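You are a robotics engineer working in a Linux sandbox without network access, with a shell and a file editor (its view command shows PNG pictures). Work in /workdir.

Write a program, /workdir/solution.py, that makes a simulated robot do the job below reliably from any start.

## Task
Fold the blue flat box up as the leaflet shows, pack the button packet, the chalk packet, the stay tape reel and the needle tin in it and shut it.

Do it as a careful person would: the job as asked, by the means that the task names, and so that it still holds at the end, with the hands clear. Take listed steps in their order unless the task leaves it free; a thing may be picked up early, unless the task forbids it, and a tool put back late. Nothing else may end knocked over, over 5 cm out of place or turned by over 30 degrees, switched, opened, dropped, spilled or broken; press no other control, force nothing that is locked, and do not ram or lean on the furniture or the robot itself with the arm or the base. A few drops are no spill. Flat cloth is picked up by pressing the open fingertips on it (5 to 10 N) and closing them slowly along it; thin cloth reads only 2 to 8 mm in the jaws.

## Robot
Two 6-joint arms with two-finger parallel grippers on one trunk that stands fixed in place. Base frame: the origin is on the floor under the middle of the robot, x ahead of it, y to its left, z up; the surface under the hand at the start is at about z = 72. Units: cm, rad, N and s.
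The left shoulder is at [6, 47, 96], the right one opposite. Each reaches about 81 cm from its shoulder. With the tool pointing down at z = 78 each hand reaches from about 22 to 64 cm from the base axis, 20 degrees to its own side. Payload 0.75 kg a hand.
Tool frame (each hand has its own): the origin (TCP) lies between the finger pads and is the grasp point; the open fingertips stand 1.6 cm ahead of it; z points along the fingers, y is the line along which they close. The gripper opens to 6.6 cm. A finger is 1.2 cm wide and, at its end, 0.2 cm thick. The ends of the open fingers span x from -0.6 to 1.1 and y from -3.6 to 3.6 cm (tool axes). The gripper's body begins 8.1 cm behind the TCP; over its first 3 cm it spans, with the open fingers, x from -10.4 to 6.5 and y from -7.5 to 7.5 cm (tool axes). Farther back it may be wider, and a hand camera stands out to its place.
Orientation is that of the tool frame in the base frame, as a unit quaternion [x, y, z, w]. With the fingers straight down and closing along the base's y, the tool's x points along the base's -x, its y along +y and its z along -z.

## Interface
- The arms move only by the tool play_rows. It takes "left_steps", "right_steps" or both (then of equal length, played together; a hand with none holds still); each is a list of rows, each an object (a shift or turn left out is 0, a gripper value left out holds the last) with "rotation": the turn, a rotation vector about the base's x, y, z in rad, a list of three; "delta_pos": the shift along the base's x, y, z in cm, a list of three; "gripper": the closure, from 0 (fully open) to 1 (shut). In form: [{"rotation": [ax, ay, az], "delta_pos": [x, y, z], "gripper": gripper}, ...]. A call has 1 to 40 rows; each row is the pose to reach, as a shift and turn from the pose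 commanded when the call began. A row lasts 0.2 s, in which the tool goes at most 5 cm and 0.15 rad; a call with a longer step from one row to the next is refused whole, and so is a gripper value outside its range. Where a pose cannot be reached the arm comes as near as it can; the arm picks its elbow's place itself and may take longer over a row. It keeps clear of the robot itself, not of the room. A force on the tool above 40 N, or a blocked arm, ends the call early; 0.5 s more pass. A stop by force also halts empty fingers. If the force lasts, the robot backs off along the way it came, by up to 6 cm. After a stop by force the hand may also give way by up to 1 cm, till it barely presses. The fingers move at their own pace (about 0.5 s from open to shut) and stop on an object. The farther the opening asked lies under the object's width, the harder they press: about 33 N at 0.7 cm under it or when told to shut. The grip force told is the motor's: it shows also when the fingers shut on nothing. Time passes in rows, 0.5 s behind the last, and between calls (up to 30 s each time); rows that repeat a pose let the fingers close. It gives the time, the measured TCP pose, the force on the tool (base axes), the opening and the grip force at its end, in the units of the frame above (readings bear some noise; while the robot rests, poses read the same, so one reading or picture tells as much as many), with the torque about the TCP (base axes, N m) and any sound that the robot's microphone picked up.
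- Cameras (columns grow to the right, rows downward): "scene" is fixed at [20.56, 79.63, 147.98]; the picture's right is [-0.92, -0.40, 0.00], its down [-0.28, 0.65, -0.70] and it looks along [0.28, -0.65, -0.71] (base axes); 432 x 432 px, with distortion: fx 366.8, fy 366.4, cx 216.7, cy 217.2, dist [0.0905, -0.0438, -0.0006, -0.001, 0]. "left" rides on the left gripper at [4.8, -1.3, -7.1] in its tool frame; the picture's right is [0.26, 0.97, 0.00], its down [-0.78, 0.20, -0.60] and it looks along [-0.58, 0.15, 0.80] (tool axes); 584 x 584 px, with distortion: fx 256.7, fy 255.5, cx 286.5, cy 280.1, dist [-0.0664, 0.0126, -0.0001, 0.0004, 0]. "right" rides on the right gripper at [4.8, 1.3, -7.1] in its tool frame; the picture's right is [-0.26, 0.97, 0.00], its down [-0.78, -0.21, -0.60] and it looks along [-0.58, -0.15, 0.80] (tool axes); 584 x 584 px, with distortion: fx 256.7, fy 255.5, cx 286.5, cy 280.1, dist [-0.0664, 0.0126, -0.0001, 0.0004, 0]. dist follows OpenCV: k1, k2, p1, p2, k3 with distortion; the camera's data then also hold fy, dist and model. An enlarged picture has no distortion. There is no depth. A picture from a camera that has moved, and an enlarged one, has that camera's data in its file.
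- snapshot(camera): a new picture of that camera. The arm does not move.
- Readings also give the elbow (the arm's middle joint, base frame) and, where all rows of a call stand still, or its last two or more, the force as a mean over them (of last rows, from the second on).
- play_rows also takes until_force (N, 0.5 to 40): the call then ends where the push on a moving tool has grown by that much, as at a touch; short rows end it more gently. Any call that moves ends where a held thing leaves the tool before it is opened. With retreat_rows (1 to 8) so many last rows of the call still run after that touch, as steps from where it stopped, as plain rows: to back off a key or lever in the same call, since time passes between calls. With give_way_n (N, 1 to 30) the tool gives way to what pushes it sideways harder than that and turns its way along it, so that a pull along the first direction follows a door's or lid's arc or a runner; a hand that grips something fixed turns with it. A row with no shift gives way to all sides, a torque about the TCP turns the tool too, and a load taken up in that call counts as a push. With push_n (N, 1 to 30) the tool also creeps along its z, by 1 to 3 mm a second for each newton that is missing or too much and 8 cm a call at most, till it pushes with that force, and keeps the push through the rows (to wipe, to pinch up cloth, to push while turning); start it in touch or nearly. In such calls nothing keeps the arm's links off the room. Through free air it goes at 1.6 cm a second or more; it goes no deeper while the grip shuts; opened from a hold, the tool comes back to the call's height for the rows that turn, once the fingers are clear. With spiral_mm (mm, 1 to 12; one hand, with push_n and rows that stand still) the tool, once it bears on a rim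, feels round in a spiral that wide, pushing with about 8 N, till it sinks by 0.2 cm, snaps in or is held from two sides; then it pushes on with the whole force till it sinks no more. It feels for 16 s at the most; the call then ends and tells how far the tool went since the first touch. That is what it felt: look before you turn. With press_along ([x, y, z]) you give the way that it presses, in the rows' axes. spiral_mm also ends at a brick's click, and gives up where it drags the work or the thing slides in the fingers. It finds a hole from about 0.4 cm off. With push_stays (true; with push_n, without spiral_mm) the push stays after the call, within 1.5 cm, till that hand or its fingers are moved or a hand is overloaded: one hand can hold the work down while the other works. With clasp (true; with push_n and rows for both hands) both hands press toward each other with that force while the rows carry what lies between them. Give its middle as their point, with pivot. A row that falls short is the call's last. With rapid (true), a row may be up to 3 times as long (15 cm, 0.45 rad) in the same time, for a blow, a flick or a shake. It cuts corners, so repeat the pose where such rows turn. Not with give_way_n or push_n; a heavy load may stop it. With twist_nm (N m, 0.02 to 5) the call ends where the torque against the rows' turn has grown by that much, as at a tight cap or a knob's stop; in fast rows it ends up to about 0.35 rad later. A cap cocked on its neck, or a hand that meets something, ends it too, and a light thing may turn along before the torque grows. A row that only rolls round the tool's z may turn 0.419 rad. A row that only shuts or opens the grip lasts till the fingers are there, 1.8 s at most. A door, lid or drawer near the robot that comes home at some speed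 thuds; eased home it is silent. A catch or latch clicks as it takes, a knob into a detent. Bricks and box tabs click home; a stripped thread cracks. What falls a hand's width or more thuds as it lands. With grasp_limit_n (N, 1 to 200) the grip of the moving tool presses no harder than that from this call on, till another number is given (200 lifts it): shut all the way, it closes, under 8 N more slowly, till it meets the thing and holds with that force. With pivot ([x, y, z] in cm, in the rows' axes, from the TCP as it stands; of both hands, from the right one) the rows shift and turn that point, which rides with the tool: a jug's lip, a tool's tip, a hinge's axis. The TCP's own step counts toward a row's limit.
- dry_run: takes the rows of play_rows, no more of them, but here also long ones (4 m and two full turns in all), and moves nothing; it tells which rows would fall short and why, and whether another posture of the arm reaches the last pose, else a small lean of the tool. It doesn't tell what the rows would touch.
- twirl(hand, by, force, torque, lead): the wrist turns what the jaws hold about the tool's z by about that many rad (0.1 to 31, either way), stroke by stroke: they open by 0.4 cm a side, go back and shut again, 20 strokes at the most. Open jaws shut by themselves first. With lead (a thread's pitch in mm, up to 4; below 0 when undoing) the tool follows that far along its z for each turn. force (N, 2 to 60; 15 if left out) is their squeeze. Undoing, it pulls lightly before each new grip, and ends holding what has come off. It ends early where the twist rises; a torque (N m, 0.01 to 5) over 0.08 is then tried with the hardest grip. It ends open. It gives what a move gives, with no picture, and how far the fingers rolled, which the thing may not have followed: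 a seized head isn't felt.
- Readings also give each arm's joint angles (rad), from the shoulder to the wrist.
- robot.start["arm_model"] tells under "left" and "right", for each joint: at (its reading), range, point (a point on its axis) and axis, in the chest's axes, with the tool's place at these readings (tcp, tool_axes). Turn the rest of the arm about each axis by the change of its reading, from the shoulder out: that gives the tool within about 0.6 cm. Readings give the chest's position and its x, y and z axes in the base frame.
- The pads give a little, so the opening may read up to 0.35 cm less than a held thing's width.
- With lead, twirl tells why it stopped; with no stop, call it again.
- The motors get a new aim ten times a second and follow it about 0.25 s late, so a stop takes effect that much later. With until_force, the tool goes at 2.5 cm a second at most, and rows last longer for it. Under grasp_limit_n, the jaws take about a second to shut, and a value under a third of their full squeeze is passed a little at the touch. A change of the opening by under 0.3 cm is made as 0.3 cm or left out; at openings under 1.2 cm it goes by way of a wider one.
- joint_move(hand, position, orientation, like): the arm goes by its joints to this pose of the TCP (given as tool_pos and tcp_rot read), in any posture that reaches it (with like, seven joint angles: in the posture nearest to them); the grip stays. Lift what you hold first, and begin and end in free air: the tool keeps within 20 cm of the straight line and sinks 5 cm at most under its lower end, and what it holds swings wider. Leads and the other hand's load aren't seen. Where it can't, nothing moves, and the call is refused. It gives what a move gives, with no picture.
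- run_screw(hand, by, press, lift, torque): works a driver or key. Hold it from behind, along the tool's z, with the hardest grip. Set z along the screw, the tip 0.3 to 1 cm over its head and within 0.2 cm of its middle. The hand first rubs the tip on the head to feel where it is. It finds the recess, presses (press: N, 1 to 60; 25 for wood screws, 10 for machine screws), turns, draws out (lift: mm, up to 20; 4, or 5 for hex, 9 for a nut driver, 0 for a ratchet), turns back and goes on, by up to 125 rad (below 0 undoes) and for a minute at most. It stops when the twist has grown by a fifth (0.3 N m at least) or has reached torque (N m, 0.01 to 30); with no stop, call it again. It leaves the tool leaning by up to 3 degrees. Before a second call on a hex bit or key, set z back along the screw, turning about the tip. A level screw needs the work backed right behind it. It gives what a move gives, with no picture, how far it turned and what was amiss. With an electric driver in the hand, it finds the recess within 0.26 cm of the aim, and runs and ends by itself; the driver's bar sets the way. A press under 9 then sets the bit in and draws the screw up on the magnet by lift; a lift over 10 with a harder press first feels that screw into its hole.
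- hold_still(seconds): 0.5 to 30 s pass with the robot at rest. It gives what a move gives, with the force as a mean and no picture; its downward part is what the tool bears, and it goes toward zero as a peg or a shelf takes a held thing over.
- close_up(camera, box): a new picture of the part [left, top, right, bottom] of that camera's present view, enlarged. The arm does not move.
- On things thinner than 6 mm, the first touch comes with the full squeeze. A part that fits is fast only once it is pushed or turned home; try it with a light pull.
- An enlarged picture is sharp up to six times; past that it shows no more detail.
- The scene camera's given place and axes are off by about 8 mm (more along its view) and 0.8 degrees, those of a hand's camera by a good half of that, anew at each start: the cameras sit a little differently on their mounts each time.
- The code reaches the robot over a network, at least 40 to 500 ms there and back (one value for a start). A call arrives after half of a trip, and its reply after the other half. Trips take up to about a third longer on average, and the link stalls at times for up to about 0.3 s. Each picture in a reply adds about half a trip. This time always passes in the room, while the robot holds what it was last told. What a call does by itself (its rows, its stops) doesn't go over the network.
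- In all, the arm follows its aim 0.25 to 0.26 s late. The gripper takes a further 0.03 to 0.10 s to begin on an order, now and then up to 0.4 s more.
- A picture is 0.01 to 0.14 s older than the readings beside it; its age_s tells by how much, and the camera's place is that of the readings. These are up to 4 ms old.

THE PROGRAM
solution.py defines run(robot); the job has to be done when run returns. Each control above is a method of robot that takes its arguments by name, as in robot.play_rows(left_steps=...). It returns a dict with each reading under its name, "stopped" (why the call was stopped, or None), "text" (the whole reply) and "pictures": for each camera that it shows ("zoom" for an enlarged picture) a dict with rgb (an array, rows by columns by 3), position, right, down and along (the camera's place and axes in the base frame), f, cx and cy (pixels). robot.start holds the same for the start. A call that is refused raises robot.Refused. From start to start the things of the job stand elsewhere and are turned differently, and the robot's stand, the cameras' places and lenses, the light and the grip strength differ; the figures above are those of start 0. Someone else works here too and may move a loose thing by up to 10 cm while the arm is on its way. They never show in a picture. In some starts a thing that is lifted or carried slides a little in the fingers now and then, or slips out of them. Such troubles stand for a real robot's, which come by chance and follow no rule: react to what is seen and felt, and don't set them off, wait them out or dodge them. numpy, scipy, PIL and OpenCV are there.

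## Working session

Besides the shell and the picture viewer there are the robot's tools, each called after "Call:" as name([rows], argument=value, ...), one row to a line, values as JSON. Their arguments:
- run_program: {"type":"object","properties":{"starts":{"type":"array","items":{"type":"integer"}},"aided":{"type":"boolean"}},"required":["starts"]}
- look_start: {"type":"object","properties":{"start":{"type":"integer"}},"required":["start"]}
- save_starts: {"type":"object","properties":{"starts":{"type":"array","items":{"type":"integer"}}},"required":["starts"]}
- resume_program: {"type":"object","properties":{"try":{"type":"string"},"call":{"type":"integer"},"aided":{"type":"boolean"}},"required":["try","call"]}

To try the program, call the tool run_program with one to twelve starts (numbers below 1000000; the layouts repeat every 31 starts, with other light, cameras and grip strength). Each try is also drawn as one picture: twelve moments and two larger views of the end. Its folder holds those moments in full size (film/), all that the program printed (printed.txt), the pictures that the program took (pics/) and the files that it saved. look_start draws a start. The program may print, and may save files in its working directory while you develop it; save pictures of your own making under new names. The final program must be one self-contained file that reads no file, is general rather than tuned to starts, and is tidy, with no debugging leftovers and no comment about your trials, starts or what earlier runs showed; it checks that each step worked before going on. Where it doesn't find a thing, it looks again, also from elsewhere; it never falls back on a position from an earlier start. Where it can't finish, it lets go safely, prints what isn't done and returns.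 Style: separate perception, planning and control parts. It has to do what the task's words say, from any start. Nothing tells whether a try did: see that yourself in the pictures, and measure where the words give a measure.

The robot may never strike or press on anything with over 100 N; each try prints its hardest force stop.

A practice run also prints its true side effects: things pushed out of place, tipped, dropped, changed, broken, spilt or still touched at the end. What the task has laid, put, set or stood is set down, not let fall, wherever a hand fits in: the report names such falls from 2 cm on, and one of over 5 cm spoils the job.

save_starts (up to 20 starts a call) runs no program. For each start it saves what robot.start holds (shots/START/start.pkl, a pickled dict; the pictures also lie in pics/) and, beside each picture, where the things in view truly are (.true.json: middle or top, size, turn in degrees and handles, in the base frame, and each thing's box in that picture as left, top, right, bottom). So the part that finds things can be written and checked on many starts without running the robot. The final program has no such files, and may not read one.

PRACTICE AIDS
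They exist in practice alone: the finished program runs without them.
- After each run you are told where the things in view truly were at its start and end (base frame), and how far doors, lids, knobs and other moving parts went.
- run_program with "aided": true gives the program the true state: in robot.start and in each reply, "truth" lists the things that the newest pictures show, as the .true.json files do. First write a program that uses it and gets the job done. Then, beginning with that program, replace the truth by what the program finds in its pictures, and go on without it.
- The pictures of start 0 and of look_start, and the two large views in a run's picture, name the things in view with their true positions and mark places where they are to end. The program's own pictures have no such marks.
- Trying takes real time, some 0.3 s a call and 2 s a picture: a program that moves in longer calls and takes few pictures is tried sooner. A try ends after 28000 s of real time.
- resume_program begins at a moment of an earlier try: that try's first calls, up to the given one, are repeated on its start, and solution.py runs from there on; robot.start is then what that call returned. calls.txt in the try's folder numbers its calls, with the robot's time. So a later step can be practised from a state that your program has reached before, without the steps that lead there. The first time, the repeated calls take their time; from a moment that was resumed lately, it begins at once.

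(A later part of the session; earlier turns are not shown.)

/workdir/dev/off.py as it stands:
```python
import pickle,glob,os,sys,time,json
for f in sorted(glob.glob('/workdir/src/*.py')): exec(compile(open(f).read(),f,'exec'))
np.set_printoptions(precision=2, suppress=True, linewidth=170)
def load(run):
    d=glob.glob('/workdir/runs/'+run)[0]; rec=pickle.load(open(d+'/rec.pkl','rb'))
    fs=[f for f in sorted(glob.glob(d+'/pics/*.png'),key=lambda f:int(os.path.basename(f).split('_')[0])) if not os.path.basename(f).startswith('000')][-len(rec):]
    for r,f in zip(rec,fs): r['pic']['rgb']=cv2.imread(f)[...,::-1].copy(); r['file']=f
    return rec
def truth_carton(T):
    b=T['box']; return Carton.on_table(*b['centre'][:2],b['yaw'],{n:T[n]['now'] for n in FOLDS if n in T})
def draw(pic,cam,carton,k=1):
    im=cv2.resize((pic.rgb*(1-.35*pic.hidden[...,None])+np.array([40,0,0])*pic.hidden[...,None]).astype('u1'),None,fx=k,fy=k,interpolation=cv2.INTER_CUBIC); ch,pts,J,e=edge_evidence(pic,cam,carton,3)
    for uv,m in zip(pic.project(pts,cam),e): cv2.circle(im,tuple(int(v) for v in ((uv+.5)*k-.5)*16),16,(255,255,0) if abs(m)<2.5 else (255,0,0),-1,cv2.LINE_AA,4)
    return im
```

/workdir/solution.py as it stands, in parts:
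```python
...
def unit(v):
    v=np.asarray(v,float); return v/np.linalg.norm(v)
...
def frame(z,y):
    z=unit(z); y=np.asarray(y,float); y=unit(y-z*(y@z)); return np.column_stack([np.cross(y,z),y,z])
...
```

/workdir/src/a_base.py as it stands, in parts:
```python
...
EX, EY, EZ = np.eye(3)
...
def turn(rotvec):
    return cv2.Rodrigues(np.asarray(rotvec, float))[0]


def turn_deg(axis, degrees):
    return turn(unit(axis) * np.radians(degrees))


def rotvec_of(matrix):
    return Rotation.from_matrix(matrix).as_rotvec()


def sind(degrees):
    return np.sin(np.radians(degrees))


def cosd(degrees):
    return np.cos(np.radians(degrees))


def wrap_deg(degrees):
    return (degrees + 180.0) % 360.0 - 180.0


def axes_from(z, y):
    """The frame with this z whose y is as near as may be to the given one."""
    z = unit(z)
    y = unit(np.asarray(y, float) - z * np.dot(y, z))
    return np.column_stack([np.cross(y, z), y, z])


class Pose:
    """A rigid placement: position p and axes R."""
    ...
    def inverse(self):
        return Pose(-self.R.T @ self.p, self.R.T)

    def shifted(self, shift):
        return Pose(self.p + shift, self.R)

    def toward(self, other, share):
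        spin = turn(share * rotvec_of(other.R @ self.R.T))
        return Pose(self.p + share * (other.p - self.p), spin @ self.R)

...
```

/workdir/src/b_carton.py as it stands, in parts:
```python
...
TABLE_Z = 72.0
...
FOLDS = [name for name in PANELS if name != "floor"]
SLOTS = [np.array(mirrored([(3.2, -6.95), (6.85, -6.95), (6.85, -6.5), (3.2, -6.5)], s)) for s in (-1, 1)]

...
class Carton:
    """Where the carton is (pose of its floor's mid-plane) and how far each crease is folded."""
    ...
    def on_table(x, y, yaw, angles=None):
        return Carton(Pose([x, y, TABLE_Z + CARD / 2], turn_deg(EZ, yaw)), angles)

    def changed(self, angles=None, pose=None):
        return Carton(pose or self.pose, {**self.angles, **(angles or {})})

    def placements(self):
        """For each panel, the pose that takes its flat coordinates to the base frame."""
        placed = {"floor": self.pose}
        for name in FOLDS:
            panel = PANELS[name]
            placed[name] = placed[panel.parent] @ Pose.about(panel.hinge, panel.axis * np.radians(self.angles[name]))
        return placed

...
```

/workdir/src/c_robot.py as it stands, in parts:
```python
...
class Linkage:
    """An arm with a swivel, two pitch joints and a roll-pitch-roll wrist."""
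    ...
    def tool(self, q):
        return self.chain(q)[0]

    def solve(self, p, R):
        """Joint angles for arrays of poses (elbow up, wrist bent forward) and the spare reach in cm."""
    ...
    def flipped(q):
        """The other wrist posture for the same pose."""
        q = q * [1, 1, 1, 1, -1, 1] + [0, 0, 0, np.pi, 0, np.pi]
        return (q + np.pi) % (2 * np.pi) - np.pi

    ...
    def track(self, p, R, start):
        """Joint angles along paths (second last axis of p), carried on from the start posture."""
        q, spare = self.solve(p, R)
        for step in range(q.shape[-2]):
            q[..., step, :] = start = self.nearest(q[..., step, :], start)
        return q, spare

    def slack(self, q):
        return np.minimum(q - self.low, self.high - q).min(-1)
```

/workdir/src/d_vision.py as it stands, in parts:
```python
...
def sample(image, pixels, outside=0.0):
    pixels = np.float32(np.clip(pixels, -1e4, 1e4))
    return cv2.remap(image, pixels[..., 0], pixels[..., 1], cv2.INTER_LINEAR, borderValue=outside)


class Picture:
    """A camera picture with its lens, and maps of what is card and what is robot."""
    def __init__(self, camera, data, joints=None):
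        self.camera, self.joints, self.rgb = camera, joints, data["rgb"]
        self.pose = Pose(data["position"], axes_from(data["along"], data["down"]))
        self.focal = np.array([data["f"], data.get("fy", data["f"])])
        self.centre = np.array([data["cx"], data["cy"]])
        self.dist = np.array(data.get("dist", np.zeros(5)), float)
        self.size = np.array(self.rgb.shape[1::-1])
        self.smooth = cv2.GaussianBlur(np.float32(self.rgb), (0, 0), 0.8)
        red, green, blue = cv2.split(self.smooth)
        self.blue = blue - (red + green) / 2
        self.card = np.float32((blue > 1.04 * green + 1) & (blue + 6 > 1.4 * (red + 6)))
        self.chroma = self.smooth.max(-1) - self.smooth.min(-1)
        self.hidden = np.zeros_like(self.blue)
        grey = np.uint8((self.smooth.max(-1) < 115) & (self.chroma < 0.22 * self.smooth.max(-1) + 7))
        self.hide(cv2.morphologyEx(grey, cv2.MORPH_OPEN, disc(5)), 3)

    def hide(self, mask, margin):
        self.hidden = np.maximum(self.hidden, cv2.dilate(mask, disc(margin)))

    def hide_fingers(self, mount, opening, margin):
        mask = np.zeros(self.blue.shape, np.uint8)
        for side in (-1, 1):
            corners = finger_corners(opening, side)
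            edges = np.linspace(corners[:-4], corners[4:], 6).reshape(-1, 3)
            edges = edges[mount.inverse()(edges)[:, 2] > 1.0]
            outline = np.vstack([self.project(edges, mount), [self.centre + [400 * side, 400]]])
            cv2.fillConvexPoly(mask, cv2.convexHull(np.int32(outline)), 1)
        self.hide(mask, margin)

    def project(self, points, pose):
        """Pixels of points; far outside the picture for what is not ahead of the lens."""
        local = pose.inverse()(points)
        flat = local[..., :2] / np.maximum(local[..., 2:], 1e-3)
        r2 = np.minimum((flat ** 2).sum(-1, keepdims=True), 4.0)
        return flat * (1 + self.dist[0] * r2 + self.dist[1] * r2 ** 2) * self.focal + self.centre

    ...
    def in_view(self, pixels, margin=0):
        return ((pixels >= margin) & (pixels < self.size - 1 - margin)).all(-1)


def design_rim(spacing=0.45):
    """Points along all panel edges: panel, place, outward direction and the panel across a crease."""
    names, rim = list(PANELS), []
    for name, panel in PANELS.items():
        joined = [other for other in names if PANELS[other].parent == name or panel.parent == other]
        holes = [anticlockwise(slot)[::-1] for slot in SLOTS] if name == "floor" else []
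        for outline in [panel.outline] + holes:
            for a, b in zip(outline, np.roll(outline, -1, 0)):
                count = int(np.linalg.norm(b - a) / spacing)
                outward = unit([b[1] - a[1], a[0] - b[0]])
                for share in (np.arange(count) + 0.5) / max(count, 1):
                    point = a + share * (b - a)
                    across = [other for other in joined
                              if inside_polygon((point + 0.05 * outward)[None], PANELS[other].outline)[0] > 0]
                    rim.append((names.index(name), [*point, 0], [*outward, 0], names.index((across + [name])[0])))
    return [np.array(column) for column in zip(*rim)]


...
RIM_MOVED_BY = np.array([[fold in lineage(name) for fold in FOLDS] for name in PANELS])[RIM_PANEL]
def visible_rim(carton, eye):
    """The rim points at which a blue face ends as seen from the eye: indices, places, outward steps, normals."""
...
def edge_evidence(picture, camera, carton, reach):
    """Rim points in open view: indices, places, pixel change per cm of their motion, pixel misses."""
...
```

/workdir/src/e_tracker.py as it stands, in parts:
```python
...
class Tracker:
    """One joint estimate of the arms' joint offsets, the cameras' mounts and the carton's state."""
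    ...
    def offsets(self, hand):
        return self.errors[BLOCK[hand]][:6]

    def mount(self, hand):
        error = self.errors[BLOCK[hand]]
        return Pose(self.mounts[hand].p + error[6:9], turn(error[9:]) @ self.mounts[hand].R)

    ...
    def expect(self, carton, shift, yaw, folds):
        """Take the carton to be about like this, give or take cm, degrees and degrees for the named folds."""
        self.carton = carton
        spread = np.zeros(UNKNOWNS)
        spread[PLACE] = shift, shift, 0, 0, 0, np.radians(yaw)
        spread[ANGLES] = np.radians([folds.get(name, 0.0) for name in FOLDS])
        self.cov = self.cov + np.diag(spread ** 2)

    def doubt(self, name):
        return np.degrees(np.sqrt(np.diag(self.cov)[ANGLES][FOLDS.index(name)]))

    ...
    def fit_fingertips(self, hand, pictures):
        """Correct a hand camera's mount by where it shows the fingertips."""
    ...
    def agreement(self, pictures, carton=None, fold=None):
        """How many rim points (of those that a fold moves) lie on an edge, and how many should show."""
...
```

View /workdir/tmp/s.png

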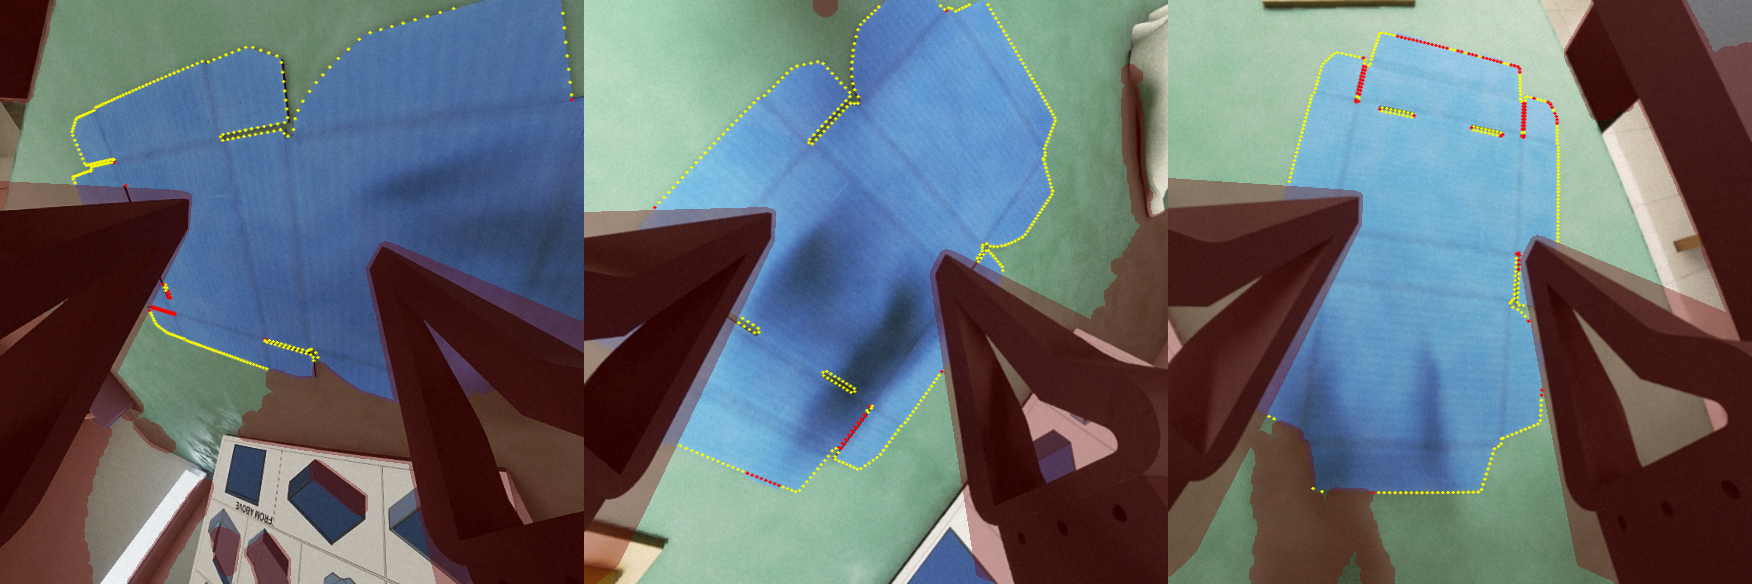

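```bash
cd /workdir; python3 - <<'E'
s=open('src/d_vision.py').read()
s=s.replace("self.chroma < 0.22 * self.smooth.max(-1) + 7","self.chroma < 0.14 * self.smooth.max(-1) + 6")
s=s.replace('''                    across = [other for other in joined''','''                    if name == "inner wall" and outward[1] < -0.9 and TAB_SPAN[0] < abs(point[0]) < TAB_SPAN[1]:
                        continue
                    across = [other for other in joined''')
open('src/d_vision.py','w').write(s)
s=open('src/b_carton.py').read()
s=s.replace("SLOTS = [","TAB_SPAN = (3.2, 6.85)\nSLOTS = [")
open('src/b_carton.py','w').write(s)
E
cat > src/f_search.py <<'E'


# ---------------------------------------------------------------- perception: finding the carton

CELL = 0.5
GRID_X, GRID_Y = np.meshgrid(np.arange(-10, 100, CELL), np.arange(-70, 90, CELL))
GRID_ORIGIN = np.array([GRID_X[0, 0], GRID_Y[0, 0]])


def seen_from_above(picture, camera, image, height=TABLE_Z, outside=0.0):
    """A map of the picture laid out on the level grid at this height."""
    points = np.stack([GRID_X, GRID_Y, np.full_like(GRID_X, height)], -1)
    pixels = picture.project(points, camera)
    sight = points - camera.p
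    pixels[sight @ camera.R[:, 2] < 0.45 * np.linalg.norm(sight, axis=-1)] = -9
    return sample(image, pixels, outside)


def blank_guesses(tracker, pictures):
    """The two likeliest poses of the flat blank, end for end; none if too little of it shows."""
    votes = np.zeros(GRID_X.shape, np.float32)
    for picture in pictures:
        vote = (2 * picture.card - 1) * (1 - picture.hidden)
        votes += seen_from_above(picture, tracker.camera(picture)[0], vote) / len(pictures)
    half, matches = int(32 / CELL), []
    padded = np.pad(votes, half)
    for yaw in np.arange(-180, 180, 4.0):
        shape = np.zeros((2 * half + 1, 2 * half + 1), np.float32)
        for corners in Carton.on_table(0, 0, yaw).corners().values():
            cv2.fillConvexPoly(shape, np.int32((corners[:, :2] / CELL + half) * 16), 1.0, shift=4)
        _, score, _, cell = cv2.minMaxLoc(cv2.matchTemplate(padded, shape, cv2.TM_CCORR))
        matches.append((score / shape.sum(), yaw, np.array(cell) * CELL + GRID_ORIGIN))
    best = max(matches, key=lambda match: match[0])
    other = max((m for m in matches if abs(wrap_deg(m[1] - best[1])) > 120), key=lambda match: match[0])
    return [Carton.on_table(*place, yaw) for _, yaw, place in (best, other)] if best[0] > 0.15 else []


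class Silhouettes:
    """Scores how well a carton's outline covers the blue in some pictures."""

    SHRINK = 3

    def __init__(self, tracker, pictures):
        self.views = [(picture, tracker.camera(picture)[0], cv2.resize(
            (2 * picture.card - 1) * (1 - picture.hidden), None, fx=1 / self.SHRINK, fy=1 / self.SHRINK,
            interpolation=cv2.INTER_AREA)) for picture in pictures]

    def score(self, carton):
        outlines = [np.linspace(c, np.roll(c, -1, 0), 3, endpoint=False, axis=1).reshape(-1, 3)
                    for c in carton.corners().values()]
        points, cuts = np.vstack(outlines), np.cumsum([len(outline) for outline in outlines])[:-1]
        total = 0.0
        for picture, camera, votes in self.views:
            pixels = np.clip((picture.project(points, camera) + 0.5) / self.SHRINK - 0.5, -1e3, 1e3)
            shape = np.zeros(votes.shape, np.uint8)
            for outline in np.split(np.int32(pixels * 16), cuts):
                cv2.fillPoly(shape, [outline], 1, shift=4)
            total += votes[shape > 0].sum()
        return total

    def climb(self, carton, folds, steps=(4.0, 2.0, 1.0, 0.5, 0.25)):
        """The best cover near this carton, by shifting it, turning it and bending the named folds."""
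        def varied(base, kind, amount):
            if kind in FOLDS:
                return base.changed({kind: base.angles[kind] + 6 * amount})
            shift, yaw = {"x": (EX, 0), "y": (EY, 0), "yaw": (0 * EX, 3)}[kind]
            return base.changed(pose=Pose(base.pose.p + amount * shift, turn_deg(EZ, yaw * amount) @ base.pose.R))

        best = self.score(carton)
        for step in steps:
            for _ in range(8):
                before = best
                for kind in ["x", "y", "yaw"] + (list(folds) if step <= 2.0 else []):
                    for trial in (varied(carton, kind, step), varied(carton, kind, -step)):
                        score = self.score(trial)
                        if score > best + 3:
                            best, carton = score, trial
                            break
                if best == before:
                    break
        return carton


def scan_fold(tracker, pictures, carton, name, span):
    """The carton with one fold set to where its edges show best."""
    def merit(angle):
        hits, total = tracker.agreement(pictures, carton.changed({name: angle}), name)
        return (hits - 0.35 * total) - 4 * ((angle - tracker.carton.angles[name]) / span) ** 2

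    angles = tracker.carton.angles[name] + np.arange(-span, span + 1, 3.0)
    return carton.changed({name: max(angles[(angles > -25) & (angles < 185)], key=merit)})


def follow_carton(tracker, pictures):
    """Bring the tracker up to date with new pictures; gives the share of the rim that it then finds."""
    loose = [name for name in FOLDS if tracker.doubt(name) > 4]
    guess = Silhouettes(tracker, pictures).climb(tracker.carton, loose)
    trial = copy.copy(tracker)
    trial.fit(pictures, (10, 7, 5, 3), guess)
    guess = trial.carton
    for name in loose:
        guess = scan_fold(tracker, pictures, guess, name, min(3 * tracker.doubt(name), 75))
    tracker.fit(pictures, (6, 5, 4, 3, 3), guess)
    hits, total = tracker.agreement(pictures)
    return hits / max(total, 60)
E
sed -i '1s/^/import copy\n\n/' src/a_base.py
cat > src/k_arm.py <<'E'


# ---------------------------------------------------------------- control: the arms

class Trouble(Exception):
    """A step did not work out."""


class Body:
    """The link to the robot, with its latest readings."""

    def __init__(self, robot):
        self.robot, self.readings = robot, dict(robot.start)

    def call(self, control, **arguments):
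        try:
            reply = getattr(self.robot, control)(**arguments)
        except self.robot.Refused as refusal:
            raise Trouble(f"{control} was refused: {refusal}") from None
        self.readings.update(reply)
        return reply

    def joints(self, hand):
        return np.array(self.readings[hand + "_joint angles"])[JOINTS]

    def read_pose(self, hand):
        return Pose(self.readings[hand + "_tool_pos"],
                    Rotation.from_quat(self.readings[hand + "_tcp_rot"]).as_matrix())

    def picture(self, camera, data):
        return Picture(camera, data, None if camera == "scene" else self.joints(camera))


class Arm:
    """One arm, driven in true poses: the tracker's joint offsets are taken out of every command."""

    def __init__(self, body, tracker, hand):
        self.body, self.tracker, self.hand = body, tracker, hand
        self.linkage = tracker.linkages[hand]

    @property
    def joints(self):
        return self.body.joints(self.hand) + self.tracker.offsets(self.hand)

    @property
    def pose(self):
        as_read = self.linkage.tool(self.body.joints(self.hand))
        return self.linkage.tool(self.joints) @ as_read.inverse() @ self.body.read_pose(self.hand)

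    @property
    def opening(self):
        return self.body.readings[self.hand + "_grip_width"]

    @property
    def force(self):
        return np.array(self.body.readings[self.hand + "_wrist_force"])

    def play(self, poses, openings=None, **options):
        """Pass through the poses, one to a row, starting from where the tool is; False if stopped early."""
        joints, _ = self.linkage.track(np.array([pose.p for pose in poses]), np.array([pose.R for pose in poses]),
                                       self.joints)
        aims = [self.linkage.tool(q - self.tracker.offsets(self.hand)) for q in joints]
        openings = np.broadcast_to(np.nan if openings is None else openings, len(aims))
        anchor = self.body.read_pose(self.hand)
        for first in range(0, len(aims), 40):
            rows = []
            for aim, opening in zip(aims[first:first + 40], openings[first:]):
                rows.append({"delta_pos": (aim.p - anchor.p).tolist(),
                             "rotation": rotvec_of(aim.R @ anchor.R.T).tolist()})
                if np.isfinite(opening):
                    rows[-1]["gripper"] = float(np.clip(1 - opening / FULL_OPENING, 0, 1))
            if self.body.call("play_rows", **{self.hand + "_steps": rows}, **options)["stopped"]:
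                return False
            anchor = aim
        return True

    def glide(self, *poses, step=2.0, opening=None, rest=1, **options):
        """Go straight from pose to pose, at most step cm to a row."""
        path = densified([self.pose, *poses], step)
        return self.play(path + path[-1:] * rest, opening, **options)

    def settle(self, pose, within=0.12, tries=4):
        """Take out what the soft joints leave of a move."""
        for _ in range(tries):
            if pose_gap(self.pose, pose) < within:
                break
            self.glide(pose)

    def grip(self, opening, **options):
        return self.play([self.pose], opening, **options)

    def swing(self, joints):
        """Go through free air to a posture."""
        as_read = joints - self.tracker.offsets(self.hand)
        pose = self.linkage.tool(as_read)
        reply = self.body.call("joint_move", hand=self.hand, position=pose.p.tolist(),
                               orientation=Rotation.from_matrix(pose.R).as_quat().tolist(),
                               like=np.insert(as_read, 2, 0.0).tolist())
        return not reply["stopped"]

    def snapshot(self):
        picture = self.body.picture(self.hand, self.body.call("snapshot", camera=self.hand)["pictures"][self.hand])
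        picture.hide_fingers(self.tracker.mount(self.hand), self.opening, 6)
        return picture
E
cat >> src/a_base.py <<'E'


def pose_gap(a, b):
    """Distance in cm, with a degree of turn counting as a millimetre."""
    return float(np.hypot(np.linalg.norm(a.p - b.p), 0.1 * np.degrees(np.linalg.norm(rotvec_of(a.R @ b.R.T)))))


def densified(poses, step):
    """The way through the poses, less the first, in steps of at most so many cm and a matching turn."""
    path = []
    for a, b in zip(poses, poses[1:]):
        angle = np.linalg.norm(rotvec_of(a.R @ b.R.T))
        count = int(max(np.linalg.norm(b.p - a.p) / step, angle / min(0.12, 0.12 * step))) + 1
        path += [a.toward(b, share) for share in np.arange(1, count + 1) / count]
    return path
E
cat > tmp/t.py <<'E'
exec(open('dev/off.py').read())
class R:
    def __init__(s,d): s.start=d
for s in range(20):
    d=pickle.load(open(f'shots/{s}/start.pkl','rb')); B=Body(R(d)); t=time.time()
    L={h:Linkage(d['arm_model'][h],np.array(d['chest position'])) for h in('left','right')}
    pics={c:B.picture(c,d['pictures'][c]) for c in d['pictures']}
    T=Tracker(L,{h:B.read_pose(h).inverse()@pics[h].pose for h in L})
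    for h in L: pics[h].hide_fingers(T.mount(h),6.6,20)
    b=[x for x in json.load(open(f'shots/{s}/pics/000_scene.true.json'))['things'] if x['name']=='blue flat box'][0]
    out=''
    for use in (['scene'],['scene','left']):
        G=blank_guesses(T,[pics[c] for c in use]); out+=' | '+' '.join(f"{(g.pose.p[:2]-b['centre'][:2]).round(0)} {wrap_deg(g.pose.yaw-b['yaw']):.0f}" for g in G)
    print(s,b['centre'][:2],b['yaw'],out,f'{time.time()-t:.1f}')
E
python3 tmp/t.py
```

```text
0 [44.5, 19.8] 26.0  | [ 0. -1.] -2 [-4. 10.] 178 | [ 0. -0.] -2 [-4. 11.] 178 0.5
1 [29.0, 11.5] -90.0  | [-0.  0.] 2 [12.  0.] -178 | [-1.  0.] 2 [11.  0.] -178 0.5
2 [41.7, 26.8] -20.0  | [-0. -1.] 0 [ 4. 11.] -180 | [-1. -1.] 0 [ 3. 10.] -180 0.5
3 [40.1, 34.4] 31.0  | [ 1. -0.] 1 [-6. 10.] -175 | [-0.  1.] 1 [-7. 11.] -179 0.5
4 [34.9, 21.0] 29.0  | [-0. -1.] -1 [-7. 10.] -177 | [-0. -0.] -1 [-6. 10.] 179 0.5
5 [42.1, 18.7] -25.0  | [-0. -0.] 1 [ 5. 11.] -179 | [-0. -0.] 1 [ 5. 11.] -179 0.5
6 [49.8, 35.4] 25.0  | [-2. -1.] -1 [-7. 10.] 179 | [-2. -1.] -1 [-6. 11.] 179 0.4
7 [35.7, 26.9] -66.0  | [ 0. -1.] 2 [11.  4.] -178 | [-0. -1.] -2 [10.  4.] -178 0.5
8 [31.6, 27.9] -14.0  | [0. 1.] 2 [ 2. 12.] -178 | [-0.  1.] -2 [ 3. 12.] -178 0.5
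9 [50.0, 28.4] 4.0  | [ 1. -1.] 0 [ 0. 11.] -180 | [ 1. -1.] 0 [ 0. 11.] -180 0.5
10 [35.7, 34.3] -107.0  | [ 2. -2.] -1 [13. -6.] 179 | [ 1. -1.] -1 [13. -5.] 179 0.5
11 [39.1, 25.9] 14.0  | [-1.  1.] 2 [-4. 13.] 178 | [-1.  1.] -2 [-3. 13.] 178 0.5
12 [27.1, 32.9] -71.0  | [1. 2.] -1 [12.  6.] -177 | [1. 1.] -1 [12.  4.] 179 0.5
13 [32.7, 22.6] -115.0  | [ 1. -0.] -1 [12. -5.] 179 | [ 1. -0.] -1 [12. -6.] 179 0.5
14 [28.9, 27.0] -19.0  | [ 0. -2.] 3 [ 4. 10.] -177 | [ 1. -2.] 3 [ 4. 10.] -177 0.5
15 [39.3, 12.4] -16.0  | [-0. -1.] 0 [ 3. 11.] -180 | [-0. -1.] 0 [ 3. 11.] -180 0.5
16 [37.5, 11.4] -20.0  | [ 1. -0.] 0 [ 5. 11.] -180 | [0. 0.] 0 [ 4. 11.] 176 0.5
17 [41.4, 20.6] -23.0  | [-1.  2.] -1 [ 4. 12.] 179 | [-0.  0.] 3 [ 4. 12.] 179 0.5
18 [51.3, 21.5] 12.0  | [-2.  4.] 0 [-4. 16.] 176 | [0. 2.] 4 [-3. 14.] -180 0.5
19 [36.4, 19.9] -59.0  | [0. 1.] -1 [11.  7.] 179 | [0. 0.] -1 [11.  7.] 179 0.5
```

```bash
cd /workdir; cat > src/h_reach.py <<'E'


# ---------------------------------------------------------------- planning: what an arm can do, and where

PLATFORM_FRONT, PLATFORM_TOP = 17.5, 84.0
HAND_POINTS = np.array([[x, y, z] for x in (-3, 3) for y in (-7.5, 7.5) for z in (-8.1, -11)]
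                       + [[-10.4, y, z] for y in (-2.3, 2.3) for z in (-8.1, -12)] + [[6.5, 0, -7]]
                       + [[x, y, -20] for x in (-4, 4) for y in (-4, 4)])


def stacked(poses):
    return np.array([pose.p for pose in poses]), np.array([pose.R for pose in poses])


def tool_at(tip, z, y):
    """The tool pose with the middle between the fingertips at this point."""
    R = axes_from(z, y)
    return Pose(tip - R @ [TIP_X, 0, TIP_Z], R)


class Room:
    """What the hands and the carton have to keep clear of."""

    def __init__(self):
        self.far = 62.0

    def clearance(self, p, R):
        """For tool poses, the least room left round the hand's body, in cm."""
        points = p[..., None, :] + np.einsum("...ij,nj->...ni", R, HAND_POINTS)
        x, z = points[..., 0], points[..., 2]
        gaps = [z - TABLE_Z + 1.5, np.maximum(x - PLATFORM_FRONT, z - PLATFORM_TOP),
                self.far - x + 0.25 * (z - TABLE_Z)]
        return np.min(gaps, (0, -1))


def path_merit(linkage, room, p, R):
    """For paths (second last axis of p): the joints along the better wrist posture, and an ease from 1 down.

    Below 0 the path is out of reach, runs into a joint's limit or the room, or spins the wrist too fast.
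    """
    first = linkage.solve(p[..., 0, :], R[..., 0, :, :])[0]
    clear = room.clearance(p, R).min(-1) / 3.0
    options = []
    for start in (first, linkage.flipped(first)):
        q, spare = linkage.track(p, R, start)
        jerk = np.abs(np.diff(q, axis=-2, prepend=q[..., :1, :])).max((-1, -2))
        terms = [clear, (spare.min(-1) - 1.0) / 7.0, (linkage.slack(q).min(-1) - 0.08) / 0.4, (0.75 - jerk) / 0.5]
        options.append((q, np.minimum(np.min(terms, 0), 1.0) - 0.03 * np.abs(q[..., 3]).mean(-1)))
    (q0, ease0), (q1, ease1) = options
    return np.where((ease0 >= ease1)[..., None, None], q0, q1), np.maximum(ease0, ease1)


def view_poses(mount, target, distance, slopes):
    """Tool poses from which the hand camera has the target just above the fingertips."""
    sight_in_tool = unit(mount.R @ [0, -0.22, 1])
    poses = []
    for slope in slopes:
        for bearing in np.arange(0, 360, 45 if slope < 80 else 120):
            sight = -np.array([cosd(slope) * cosd(bearing), cosd(slope) * sind(bearing), sind(slope)])
            for roll in np.arange(0, 360, 45):
                R = axes_from(sight, [cosd(roll), sind(roll), 0]) @ axes_from(sight_in_tool, EY).T
                if R[2, 2] < -0.55:
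                    poses.append(Pose(target - distance * sight - R @ mount.p, R))
    return poses


def reachable_views(linkage, room, poses, floor):
    """Those of the poses that are easy to reach and keep the fingers above this height, with their joints."""
    p, R = stacked(poses)
    q, ease = path_merit(linkage, room, p[:, None], R[:, None])
    good = np.flatnonzero((ease > 0.3) & (p[:, 2] > floor) & (np.abs(q[:, 0, 3]) < 1.9))
    return [poses[i] for i in good], q[good, 0]


def calibration_postures(linkage, room, mount, target, start, count):
    """Postures that show the target and differ from each other as much as may be, in a handy order."""
    _, options = reachable_views(linkage, room, view_poses(mount, target, 28, (50, 70)), TABLE_Z + 12)
    options = options[np.abs(options[:, 5]) < 2.4]
    chosen, weights = [start], np.array([2, 2, 2, 1, 2, 0.7])
    for _ in range(min(count, len(options))):
        gaps = np.min([np.linalg.norm((options - q) * weights, axis=1) for q in chosen], 0)
        chosen.append(options[gaps.argmax()])
    return sorted(chosen[1:], key=lambda q: q[3] + 0.3 * q[5])


def telling_view(tracker, room, hand, template, start, folds, floor, taken=()):
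    """The posture from which the hand camera tells most about these folds and the carton's place."""
    carton, mount = tracker.carton, tracker.mount(hand)
    corners = carton.corners()
    target = np.mean([corners[name].mean(0) for name in ["floor", *folds]], 0)
    poses, options = reachable_views(tracker.linkages[hand], room, view_poses(mount, target, 27, (52, 68)), floor)
    if not poses:
        return None
    nearby = np.argsort(np.abs(options - start).sum(1))[:24]
    placed, merits = carton.placements(), []
    for index in nearby:
        camera = poses[index] @ mount
        chosen, points, _, _ = visible_rim(carton, camera.p)
        pixels = template.project(points, camera)
        seen = template.in_view(pixels, 10) & (sample(template.fingers, pixels[None], 1.0)[0] < 0.1)
        merit = np.log(seen.sum() + 5.0) - 0.12 * np.abs(options[index] - start).sum()
        for name in folds:
            swing = np.cross(placed[name].R @ PANELS[name].axis, points - placed[name](PANELS[name].hinge))
            motion = np.linalg.norm(template.project(points + 0.02 * swing, camera) - pixels, axis=1)
            merit += 0.5 * np.log((motion ** 2)[seen & RIM_MOVED_BY[chosen, FOLDS.index(name)]].sum() + 1) / len(folds)
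        merits.append(merit - sum(3 * np.exp(-np.linalg.norm(camera.p - eye) / 12) for eye in taken))
    return options[nearby[np.argmax(merits)]]
E
python3 - <<'E'
s=open('/workdir/src/d_vision.py').read()
s=s.replace('''        self.hide(mask, margin)

''','''        self.fingers = np.float32(mask)
        self.hide(mask, margin)

''',1) if False else s.replace('''            cv2.fillConvexPoly(mask, cv2.convexHull(np.int32(outline)), 1)
        self.hide(mask, margin)''','''            cv2.fillConvexPoly(mask, cv2.convexHull(np.int32(outline)), 1)
        self.fingers = np.float32(mask)
        self.hide(mask, margin)''').replace("self.hidden = np.zeros_like(self.blue)","self.hidden = self.fingers = np.zeros_like(self.blue)")
open('/workdir/src/d_vision.py','w').write(s)
E
cat > src/m_bench.py <<'E'


# ---------------------------------------------------------------- control: looking and getting about

class Bench:
    """The two arms at the table, with all that is known of it."""

    def __init__(self, robot):
        self.body = body = Body(robot)
        self.first = {name: body.picture(name, data) for name, data in robot.start["pictures"].items()}
        hands = ("left", "right")
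        chest = np.array(robot.start["chest position"])
        self.tracker = Tracker({hand: Linkage(robot.start["arm_model"][hand], chest) for hand in hands},
                               {hand: body.read_pose(hand).inverse() @ self.first[hand].pose for hand in hands})
        self.arms = {hand: Arm(body, self.tracker, hand) for hand in hands}
        self.left, self.right = self.arms.values()
        self.room = Room()
        for hand in hands:
            self.first[hand].hide_fingers(self.tracker.mount(hand), FULL_OPENING, 20)

    @property
    def carton(self):
        return self.tracker.carton

    def ceiling(self):
        """The height at which the fingers pass over everything on the table."""
        return max(TABLE_Z + 9, max(corners[:, 2].max() for corners in self.carton.corners().values()) + 4.5)

    def swing_is_clear(self, arm, start, end):
        poses = [arm.linkage.tool(q) for q in np.linspace(start, end, 14)[1:-1]]
        p, R = stacked(poses)
        lowest = (p[:, None] + np.einsum("nij,mj->nmi", R, HAND_POINTS))[..., 2].min()
        floor = min(self.ceiling(), arm.linkage.tool(start).p[2], arm.linkage.tool(end).p[2]) - 1.0
        return self.room.clearance(p, R).min() > 1 and min(p[:, 2].min(), lowest + 2) > floor

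    def travel(self, arm, joints):
        """Take the hand through free air to a posture, higher up if the straight swing is not clear."""
        start = arm.joints
        route = [joints]
        for rise in (0.2, 0.4, 0.6):
            if all(self.swing_is_clear(arm, a, b) for a, b in zip([start] + route, route)):
                break
            route = [(start + joints) / 2 - [0, rise, 0, 0, 0, 0], joints]
        for posture in route:
            if not arm.swing(posture):
                raise Trouble("the arm met something on its way")

    def scene_picture(self):
        """An enlarged picture of the carton from the fixed camera."""
        whole = self.first["scene"]
        pixels = whole.project(np.vstack(list(self.carton.corners().values())), self.tracker.camera(whole)[0])
        size = min(np.ptp(pixels, axis=0).max() + 30, whole.size.min() - 1)
        corner = np.clip((pixels.min(0) + pixels.max(0) - size) / 2, 0, whole.size - 1 - size)
        reply = self.body.call("close_up", camera="scene", box=[int(v) for v in (*corner, *(corner + size))])
        return self.body.picture("scene", reply["pictures"]["zoom"])

    def calibrate(self, arm, count):
        """Learn an arm's errors from pictures of the carton out of several postures."""
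        target = self.carton.pose([0, 3, 0])
        pictures = []
        for posture in calibration_postures(arm.linkage, self.room, self.tracker.mount(arm.hand), target,
                                            arm.joints, count):
            self.travel(arm, posture)
            pictures.append(arm.snapshot())
        self.tracker.fit_fingertips(arm.hand, pictures)
        for picture in pictures:
            picture.hide_fingers(self.tracker.mount(arm.hand), FULL_OPENING, 6)
        return pictures

    def find_blank(self):
        guesses = blank_guesses(self.tracker, [self.first["scene"], self.first["left"]])
        self.tracker.carton = guesses[0]
        pictures = self.calibrate(self.left, 7) + [self.scene_picture()]
        self.tracker.fit(pictures, (40, 40, 30, 30, 20, 20, 14, 10, 7, 5, 3, 3))
        self.tracker.expect(self.carton, 0.02, 0.1, {})
        return self.tracker.agreement(pictures)

    def look(self, arm=None):
        """Bring the carton's state up to date; gives the share of its rim that was found."""
        arm = arm or self.left
        loose = [name for name in FOLDS if self.tracker.doubt(name) > 4]
        posture = telling_view(self.tracker, self.room, arm.hand, self.first[arm.hand], arm.joints, loose,
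                               self.ceiling())
        self.travel(arm, posture)
        return follow_carton(self.tracker, [arm.snapshot(), self.scene_picture()])
E
cat > dev/dev.py <<'E'


import pickle, time, base64, zlib, traceback
np.set_printoptions(precision=2, suppress=True, linewidth=170)
LOG=open('log.txt','w'); TRUTH={}; FRESH=[]; NV=[0]
def log(*a):
    print(*a,file=LOG); LOG.flush()
def short(n): return n.replace('blue flat box','').strip() or 'box'
ABBR={n:''.join(w[0] for w in n.split()).upper() for n in FOLDS}; ABBR['lid']='LID'; ABBR['lid flap']='FLAP'
_call=Body.call
def _logged(self,control,**a):
    r=_call(self,control,**a)
    if r.get('truth'):
        FRESH[:]=[short(t['name']) for t in r['truth']]
        for t in r['truth']: TRUTH[short(t['name'])]=t
    extra=[l[:130] for l in r['text'].split('\n') if not l.startswith(('left_','right_','chest','clock','left joints','right joints','stops so far')) and 'as much as was asked' not in l]
    if control in('play_rows','joint_move','hold_still') and (extra or r['stopped']): log('   !',self.robot._n-1,control,r['stopped'] or '',[e for e in extra if not r['stopped'] or r['stopped'][:20] not in e])
    return r
Body.call=_logged
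def fmt(angles): return ' '.join(f'{ABBR[n]}={v:.0f}' for n,v in angles.items() if abs(v)>1.5)
def truth_line():
    if 'box' not in TRUTH: return ''
    b=TRUTH['box']; return f"T({b['centre'][0]},{b['centre'][1]},{b['yaw']:.0f}{' tilt %d'%b['tilt'] if b['tilt'] else ''}) "+fmt({n:TRUTH[n]['now'] for n in FOLDS if n in FRESH and 'now' in TRUTH[n]})
def est(B,tag=''):
    c=B.carton; log(f"#{B.body.robot._n-1} {tag} E({c.pose.p[0]:.1f},{c.pose.p[1]:.1f},{c.pose.yaw:.1f}) {fmt(c.angles)} | {truth_line()}")
def state(B,arm,tag,frame,aim=None):
    p=frame.inverse()@arm.pose; s=''
    if aim is not None: s=f'err {frame.R.T@(arm.pose.p-aim.p)} {np.degrees(frame.R.T@rotvec_of(arm.pose.R@aim.R.T)).round(1)}'
    log(f"#{B.body.robot._n-1} {tag} tip {p([TIP_X,0,TIP_Z])} {s} F {(frame.R.T@arm.force).round(0)} w {arm.opening} g {B.body.readings[arm.hand+'_grip_force']:.0f} | {truth_line()}")
def draw(pic,cam,carton):
    im=pic.rgb.copy(); ch,pts,J,e=edge_evidence(pic,cam,carton,3)
    for uv,m in zip(pic.project(pts,cam),e): cv2.circle(im,tuple(int(v) for v in uv*16),16,(255,255,0) if abs(m)<2.5 else (255,0,0),-1,cv2.LINE_AA,4)
    return im
def save(im,tag):
    NV[0]+=1; cv2.imwrite(f'v_{NV[0]:03d}_{tag}.jpg',im[...,::-1])
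_follow=follow_carton; LOOKS=[]
def follow_carton(tracker,pictures,*a,**k):
    before=copy.copy(tracker); share=_follow(tracker,pictures,*a,**k)
    if DRAW:
        for p in pictures: save(draw(p,tracker.camera(p)[0],tracker.carton),'fit')
    return share
DRAW=False
def peek(B,point,size=28,tag='peek'):
    w=B.first['scene']; cam=B.tracker.camera(w)[0]; uv=w.project(np.array(point,float),cam); h=size/2*w.focal[0]/np.linalg.norm(point-cam.p)
    c=np.clip(uv-h,0,w.size-1-2*h); r=B.body.call('close_up',camera='scene',box=[int(v) for v in(*c,*(c+2*h))]); save(r['pictures']['zoom']['rgb'],tag)
def handpic(B,arm,tag='hand'): save(B.body.call('snapshot',camera=arm.hand)['pictures'][arm.hand]['rgb'],tag)
def checkpoint(B,name,extra=None):
    B.body.call('hold_still',seconds=0.5); n=B.body.robot._n-1
    t=B.tracker; pose=lambda p:(p.p,p.R)
    d=dict(errors=t.errors,cov=t.cov,carton=(pose(t.carton.pose),t.carton.angles),truth=TRUTH,fresh=FRESH,room=B.room.__dict__,extra=extra,readings={k:v for k,v in B.body.readings.items() if k.startswith(('left_','right_'))},start=B.start)
    pickle.dump(d,open(f'ck_{name}_{n+OFFSET[0]}.pkl','wb')); log('checkpoint',name,n+OFFSET[0])
OFFSET=[0]
class Shim:
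    def __init__(s,robot,start): s.__dict__.update(_r=robot,start=start)
    def __getattr__(s,k): return getattr(s._r,k)
def begin(robot,cls=None):
    cls=cls or Bench
    if not globals().get('CK'):
        B=cls(robot); B.start={k:v for k,v in robot.start.items() if k!='truth'}
        B.start['pictures']={k:{**v,'rgb':np.zeros_like(v['rgb'])} for k,v in B.start['pictures'].items()}
        for t in robot.start.get('truth',[]): TRUTH[short(t['name'])]=t; FRESH.append(short(t['name']))
        return B
    d=pickle.loads(zlib.decompress(base64.b64decode(CK))); B=cls(Shim(robot,d['start'])); B.start=d['start']; B.body.readings.update(d['readings'])
    t=B.tracker; t.errors=d['errors']; t.cov=d['cov']; t.carton=Carton(Pose(*d['carton'][0]),d['carton'][1]); TRUTH.update(d['truth']); FRESH[:]=d['fresh']; B.room.__dict__.update(d['room']); B.extra=d['extra']
    OFFSET[0]=CKN-(robot._n-1)
    return B
def run(robot):
    t0=time.time(); B=begin(robot,globals().get('Job'))
    try: experiment(B)
    except Exception: log(traceback.format_exc())
    log(f"end #{robot._n-1} clock {B.body.readings['clock']} real {time.time()-t0:.0f}")
E
cat > mk.py <<'E'
#!/usr/bin/env python3
"""mk.py experiment.py [run checkpoint] : dev build.  mk.py final : tidy build"""
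import sys,glob,zlib,base64,os
src=''.join(open(f).read() for f in sorted(glob.glob('/workdir/src/*.py')))
if sys.argv[1]!='final':
    src+=open('/workdir/dev/dev.py').read()+'\n'+''.join(open(f).read()+'\n' for f in sys.argv[1].split(','))
    if len(sys.argv)>2:
        f=glob.glob(f'/workdir/runs/{int(sys.argv[2]):03d}_*/ck_{sys.argv[3]}_*.pkl')[0]; n=int(f[:-4].split('_')[-1])
        src+=f"\nCK={base64.b64encode(zlib.compress(open(f,'rb').read()))!r}\nCKN={n}\n"; print('resume',f.split('/')[-2],n)
compile(src,'solution.py','exec'); open('/workdir/solution.py','w').write(src)
E
chmod +x mk.py
cat > dev/x1.py <<'E'
DRAW=True
def approach(B,arm,path,back=7.0):
    hover=path[0].shifted(-back*path[0].R[:,2]); hover=hover.shifted(EZ*max(0,B.ceiling()-hover.p[2]))
    full=densified([hover,hover,*path],2.0); q,ease=path_merit(arm.linkage,B.room,*stacked(full)); return hover,q,ease
def best(B,arm,paths):
    o=[approach(B,arm,p) for p in paths]; i=int(np.argmax([e-0.02*np.abs(q[0]-arm.joints).sum() for h,q,e in o])); log('  ease',[round(float(e),2) for h,q,e in o],o[i][1][0],o[i][1][-1]); 
    B.travel(arm,o[i][1][0]); return i
def drag(B,x,y,yaw,at=(0,0),push=10):
    arm=B.left; c=B.carton; goal=Carton.on_table(x,y,yaw).pose; goal.p[2]=c.pose.p[2]
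    paths=[]
    for r in range(0,360,45):
        t=tool_at(np.array([*at,.15]),-EZ,[cosd(r),sind(r),0]); paths.append([c.pose@t,goal@t])
    a,b=paths[best(B,arm,paths)]
    arm.glide(a.shifted(.5*EZ)); state(B,arm,'above',c.pose,a.shifted(.5*EZ)); arm.settle(a.shifted(.3*EZ)); state(B,arm,'settled',c.pose,a.shifted(.3*EZ))
    arm.play([arm.pose]*3,push_n=push,press_along=[0,0,-1]); state(B,arm,'pressed',c.pose,a)
    b=Pose([*b.p[:2],arm.pose.p[2]],b.R)
    arm.glide(b,step=1.0,push_n=push,press_along=[0,0,-1]); state(B,arm,'dragged',goal,b)
    arm.glide(arm.pose.shifted(8*EZ))
    B.tracker.expect(c.changed(pose=goal),2,10,{}); s=B.look(); est(B,f'look {s:.2f}')
def experiment(B):
    B.travel(B.right,B.right.linkage.solve(np.array([30,-42,102.]),axes_from(-EZ,EY))[0])
    log(B.find_blank()); est(B,'found'); log(np.degrees(B.tracker.errors[:6]),B.tracker.errors[6:9],'sd',np.degrees(np.sqrt(np.diag(B.tracker.cov)[:6])))
    checkpoint(B,'found')
    drag(B,38,30,-90)
    checkpoint(B,'dragged')
E
./mk.py dev/x1.py
```

```text
(no output)
```

Call:
run_program(starts=[19], aided=true)

```text
start 19: the program ran to its end; ended at 39 s after 30 calls; force stops 0; side effects: none; picture: runs/013_start19/film.png
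truly, at the start (base frame, cm): blue flat box middle [36.4, 19.9, 72.1], turned -59.0 degrees; button packet middle [41.5, -10.7, 73.6], turned -169.0 degrees; blue flat box inside top [36.5, 20.0, 72.3], turned -59.0 degrees; chalk packet middle [34.7, -20.9, 73.6], turned -169.0 degrees; stay tape reel middle [33.0, -12.4, 73.6], turned -169.0 degrees; needle tin middle [43.2, -19.2, 73.6], turned -169.0 degrees; blue flat box right side middle [42.2, 10.0, 72.1], turned to 0.0 degrees (shut 90.0, open 0.0); blue flat box front wall middle [28.0, 14.9, 72.1], turned to -0.0 degrees (shut 90.0, open 0.0); blue flat box back wall middle [44.8, 24.9, 72.1], turned to -0.0 degrees (shut 90.0, open 0.0); blue flat box right back ear middle [50.6, 15.0, 72.1], turned to 0.0 degrees (shut 90.0, open 0.0); blue flat box right front ear middle [33.6, 4.9, 72.1], turned to -0.0 degrees (shut 90.0, open 0.0); blue flat box wall top middle [25.6, 13.5, 72.1], turned to -0.0 degrees (shut 90.0, open 0.0); blue flat box left side middle [30.5, 29.8, 72.1], turned to 0.0 degrees (shut 90.0, open 0.0); blue flat box inner wall middle [23.4, 12.2, 72.1], turned to 0.0 degrees (shut 90.0, open 0.0); blue flat box left back ear middle [38.9, 34.7, 72.1], turned to 0.0 degrees (shut 90.0, open 0.0); blue flat box left front ear middle [21.9, 24.7, 72.1], turned to -0.0 degrees (shut 90.0, open 0.0)
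truly, at the end (base frame, cm): blue flat box middle [38.2, 27.9, 72.2], turned -70.0 degrees; button packet middle [41.5, -10.7, 73.6], turned -169.0 degrees; blue flat box inside top [38.4, 27.9, 72.3], turned -70.0 degrees; chalk packet middle [34.7, -20.9, 73.6], turned -169.0 degrees; stay tape reel middle [33.0, -12.4, 73.6], turned -169.0 degrees; needle tin middle [43.2, -19.2, 73.6], turned -169.0 degrees; blue flat box front wall middle [29.0, 24.6, 72.2], turned to 0.0 degrees (shut 90.0, open 0.0); blue flat box left side middle [34.3, 38.7, 72.2], turned to 0.1 degrees (shut 90.0, open 0.0); blue flat box left front ear middle [24.9, 35.3, 72.2], turned to 0.0 degrees (shut 90.0, open 0.0); blue flat box wall top middle [26.5, 23.6, 72.2], turned to 0.0 degrees (shut 90.0, open 0.0); blue flat box inner wall middle [24.0, 22.7, 72.2], turned to 0.0 degrees (shut 90.0, open 0.0); blue flat box back wall middle [47.4, 31.2, 72.2], turned to 0.0 degrees (shut 90.0, open 0.0); blue flat box left back ear middle [43.5, 42.0, 72.2], turned to 0.1 degrees (shut 90.0, open 0.0); blue flat box right side middle [42.1, 17.0, 72.2], turned to 0.0 degrees (shut 90.0, open 0.0); blue flat box right front ear middle [32.7, 13.7, 72.2], turned to 0.0 degrees (shut 90.0, open 0.0); blue flat box right back ear middle [51.3, 20.3, 72.2], turned to 0.0 degrees (shut 90.0, open 0.0)
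truly, parts that move: blue flat box right side turns from 90 (shut) to 0 (open) degrees: 0 at the start, 0 to 0 on the way, 0 at the end; blue flat box front wall turns from 90 (shut) to 0 (open) degrees: -0 at the start, -0 to -0 on the way, 0 at the end; blue flat box back wall turns from 90 (shut) to 0 (open) degrees: -0 at the start, -0 to -0 on the way, 0 at the end; blue flat box right back ear turns from 90 (shut) to 0 (open) degrees: 0 at the start, 0 to 0 on the way, 0 at the end; blue flat box right front ear turns from 90 (shut) to 0 (open) degrees: -0 at the start, -0 to -0 on the way, 0 at the end; blue flat box wall top turns from 90 (shut) to 0 (open) degrees: -0 at the start, -0 to -0 on the way, 0 at the end; blue flat box left side turns from 90 (shut) to 0 (open) degrees: 0 at the start, 0 to 0.1 on the way, 0.1 at the end; blue flat box inner wall turns from 90 (shut) to 0 (open) degrees: 0 at the start, 0 to 0 on the way, 0 at the end
```

```bash
cd /workdir; ./sheet.py v_ -s 500
```

```text
(np.int64(2236), np.int64(2574))
#16 found E(36.6,19.9,-59.4)  | T(36.4,19.9,-59) 
[ 0.18  0.38 -0.88 -0.6   0.71  1.3 ] [ 0.31 -0.33 -0.09] sd [0.48 0.14 0.1  0.06 0.05 0.42]
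checkpoint found 17
  ease [0.81, 1.0, 1.0, 1.0, 1.0, 1.0, 0.36, -0.51] [ 0.72  0.44  1.84 -0.    0.86  1.25] [0.48 0.52 2.04 0.   0.58 0.48]
#19 above tip [0.06 0.04 0.64] err [ 0.06  0.04 -0.01] [ 0.1 -0.1 -0.4] F [-3. -1.  3.] w 6.6 g 0 | T(36.4,19.9,-59) 
#23 settled tip [0.06 0.05 0.36] err [ 0.06  0.05 -0.09] [-0.1 -0.1  0.1] F [-3. -0.  1.] w 6.6 g 0 | T(36.4,19.9,-59) 
#24 pressed tip [0.17 0.12 0.21] err [0.16 0.12 0.06] [ 0.  -0.3  0.1] F [-9. -2. 21.] w 6.6 g 0 | T(36.4,19.9,-59) 
#25 dragged tip [1.67 0.19 0.27] err [1.63 0.17 0.06] [ 0.6 -1.4 -0.9] F [ 6. -1. 11.] w 6.5 g 0 | T(38.3,27.5,-70) 
#29 look 0.84 E(38.4,27.9,-70.2)  | T(38.2,27.9,-70) 
checkpoint dragged 30
end #30 clock 39.0 real 41

/workdir/runs/013_start19 2
```

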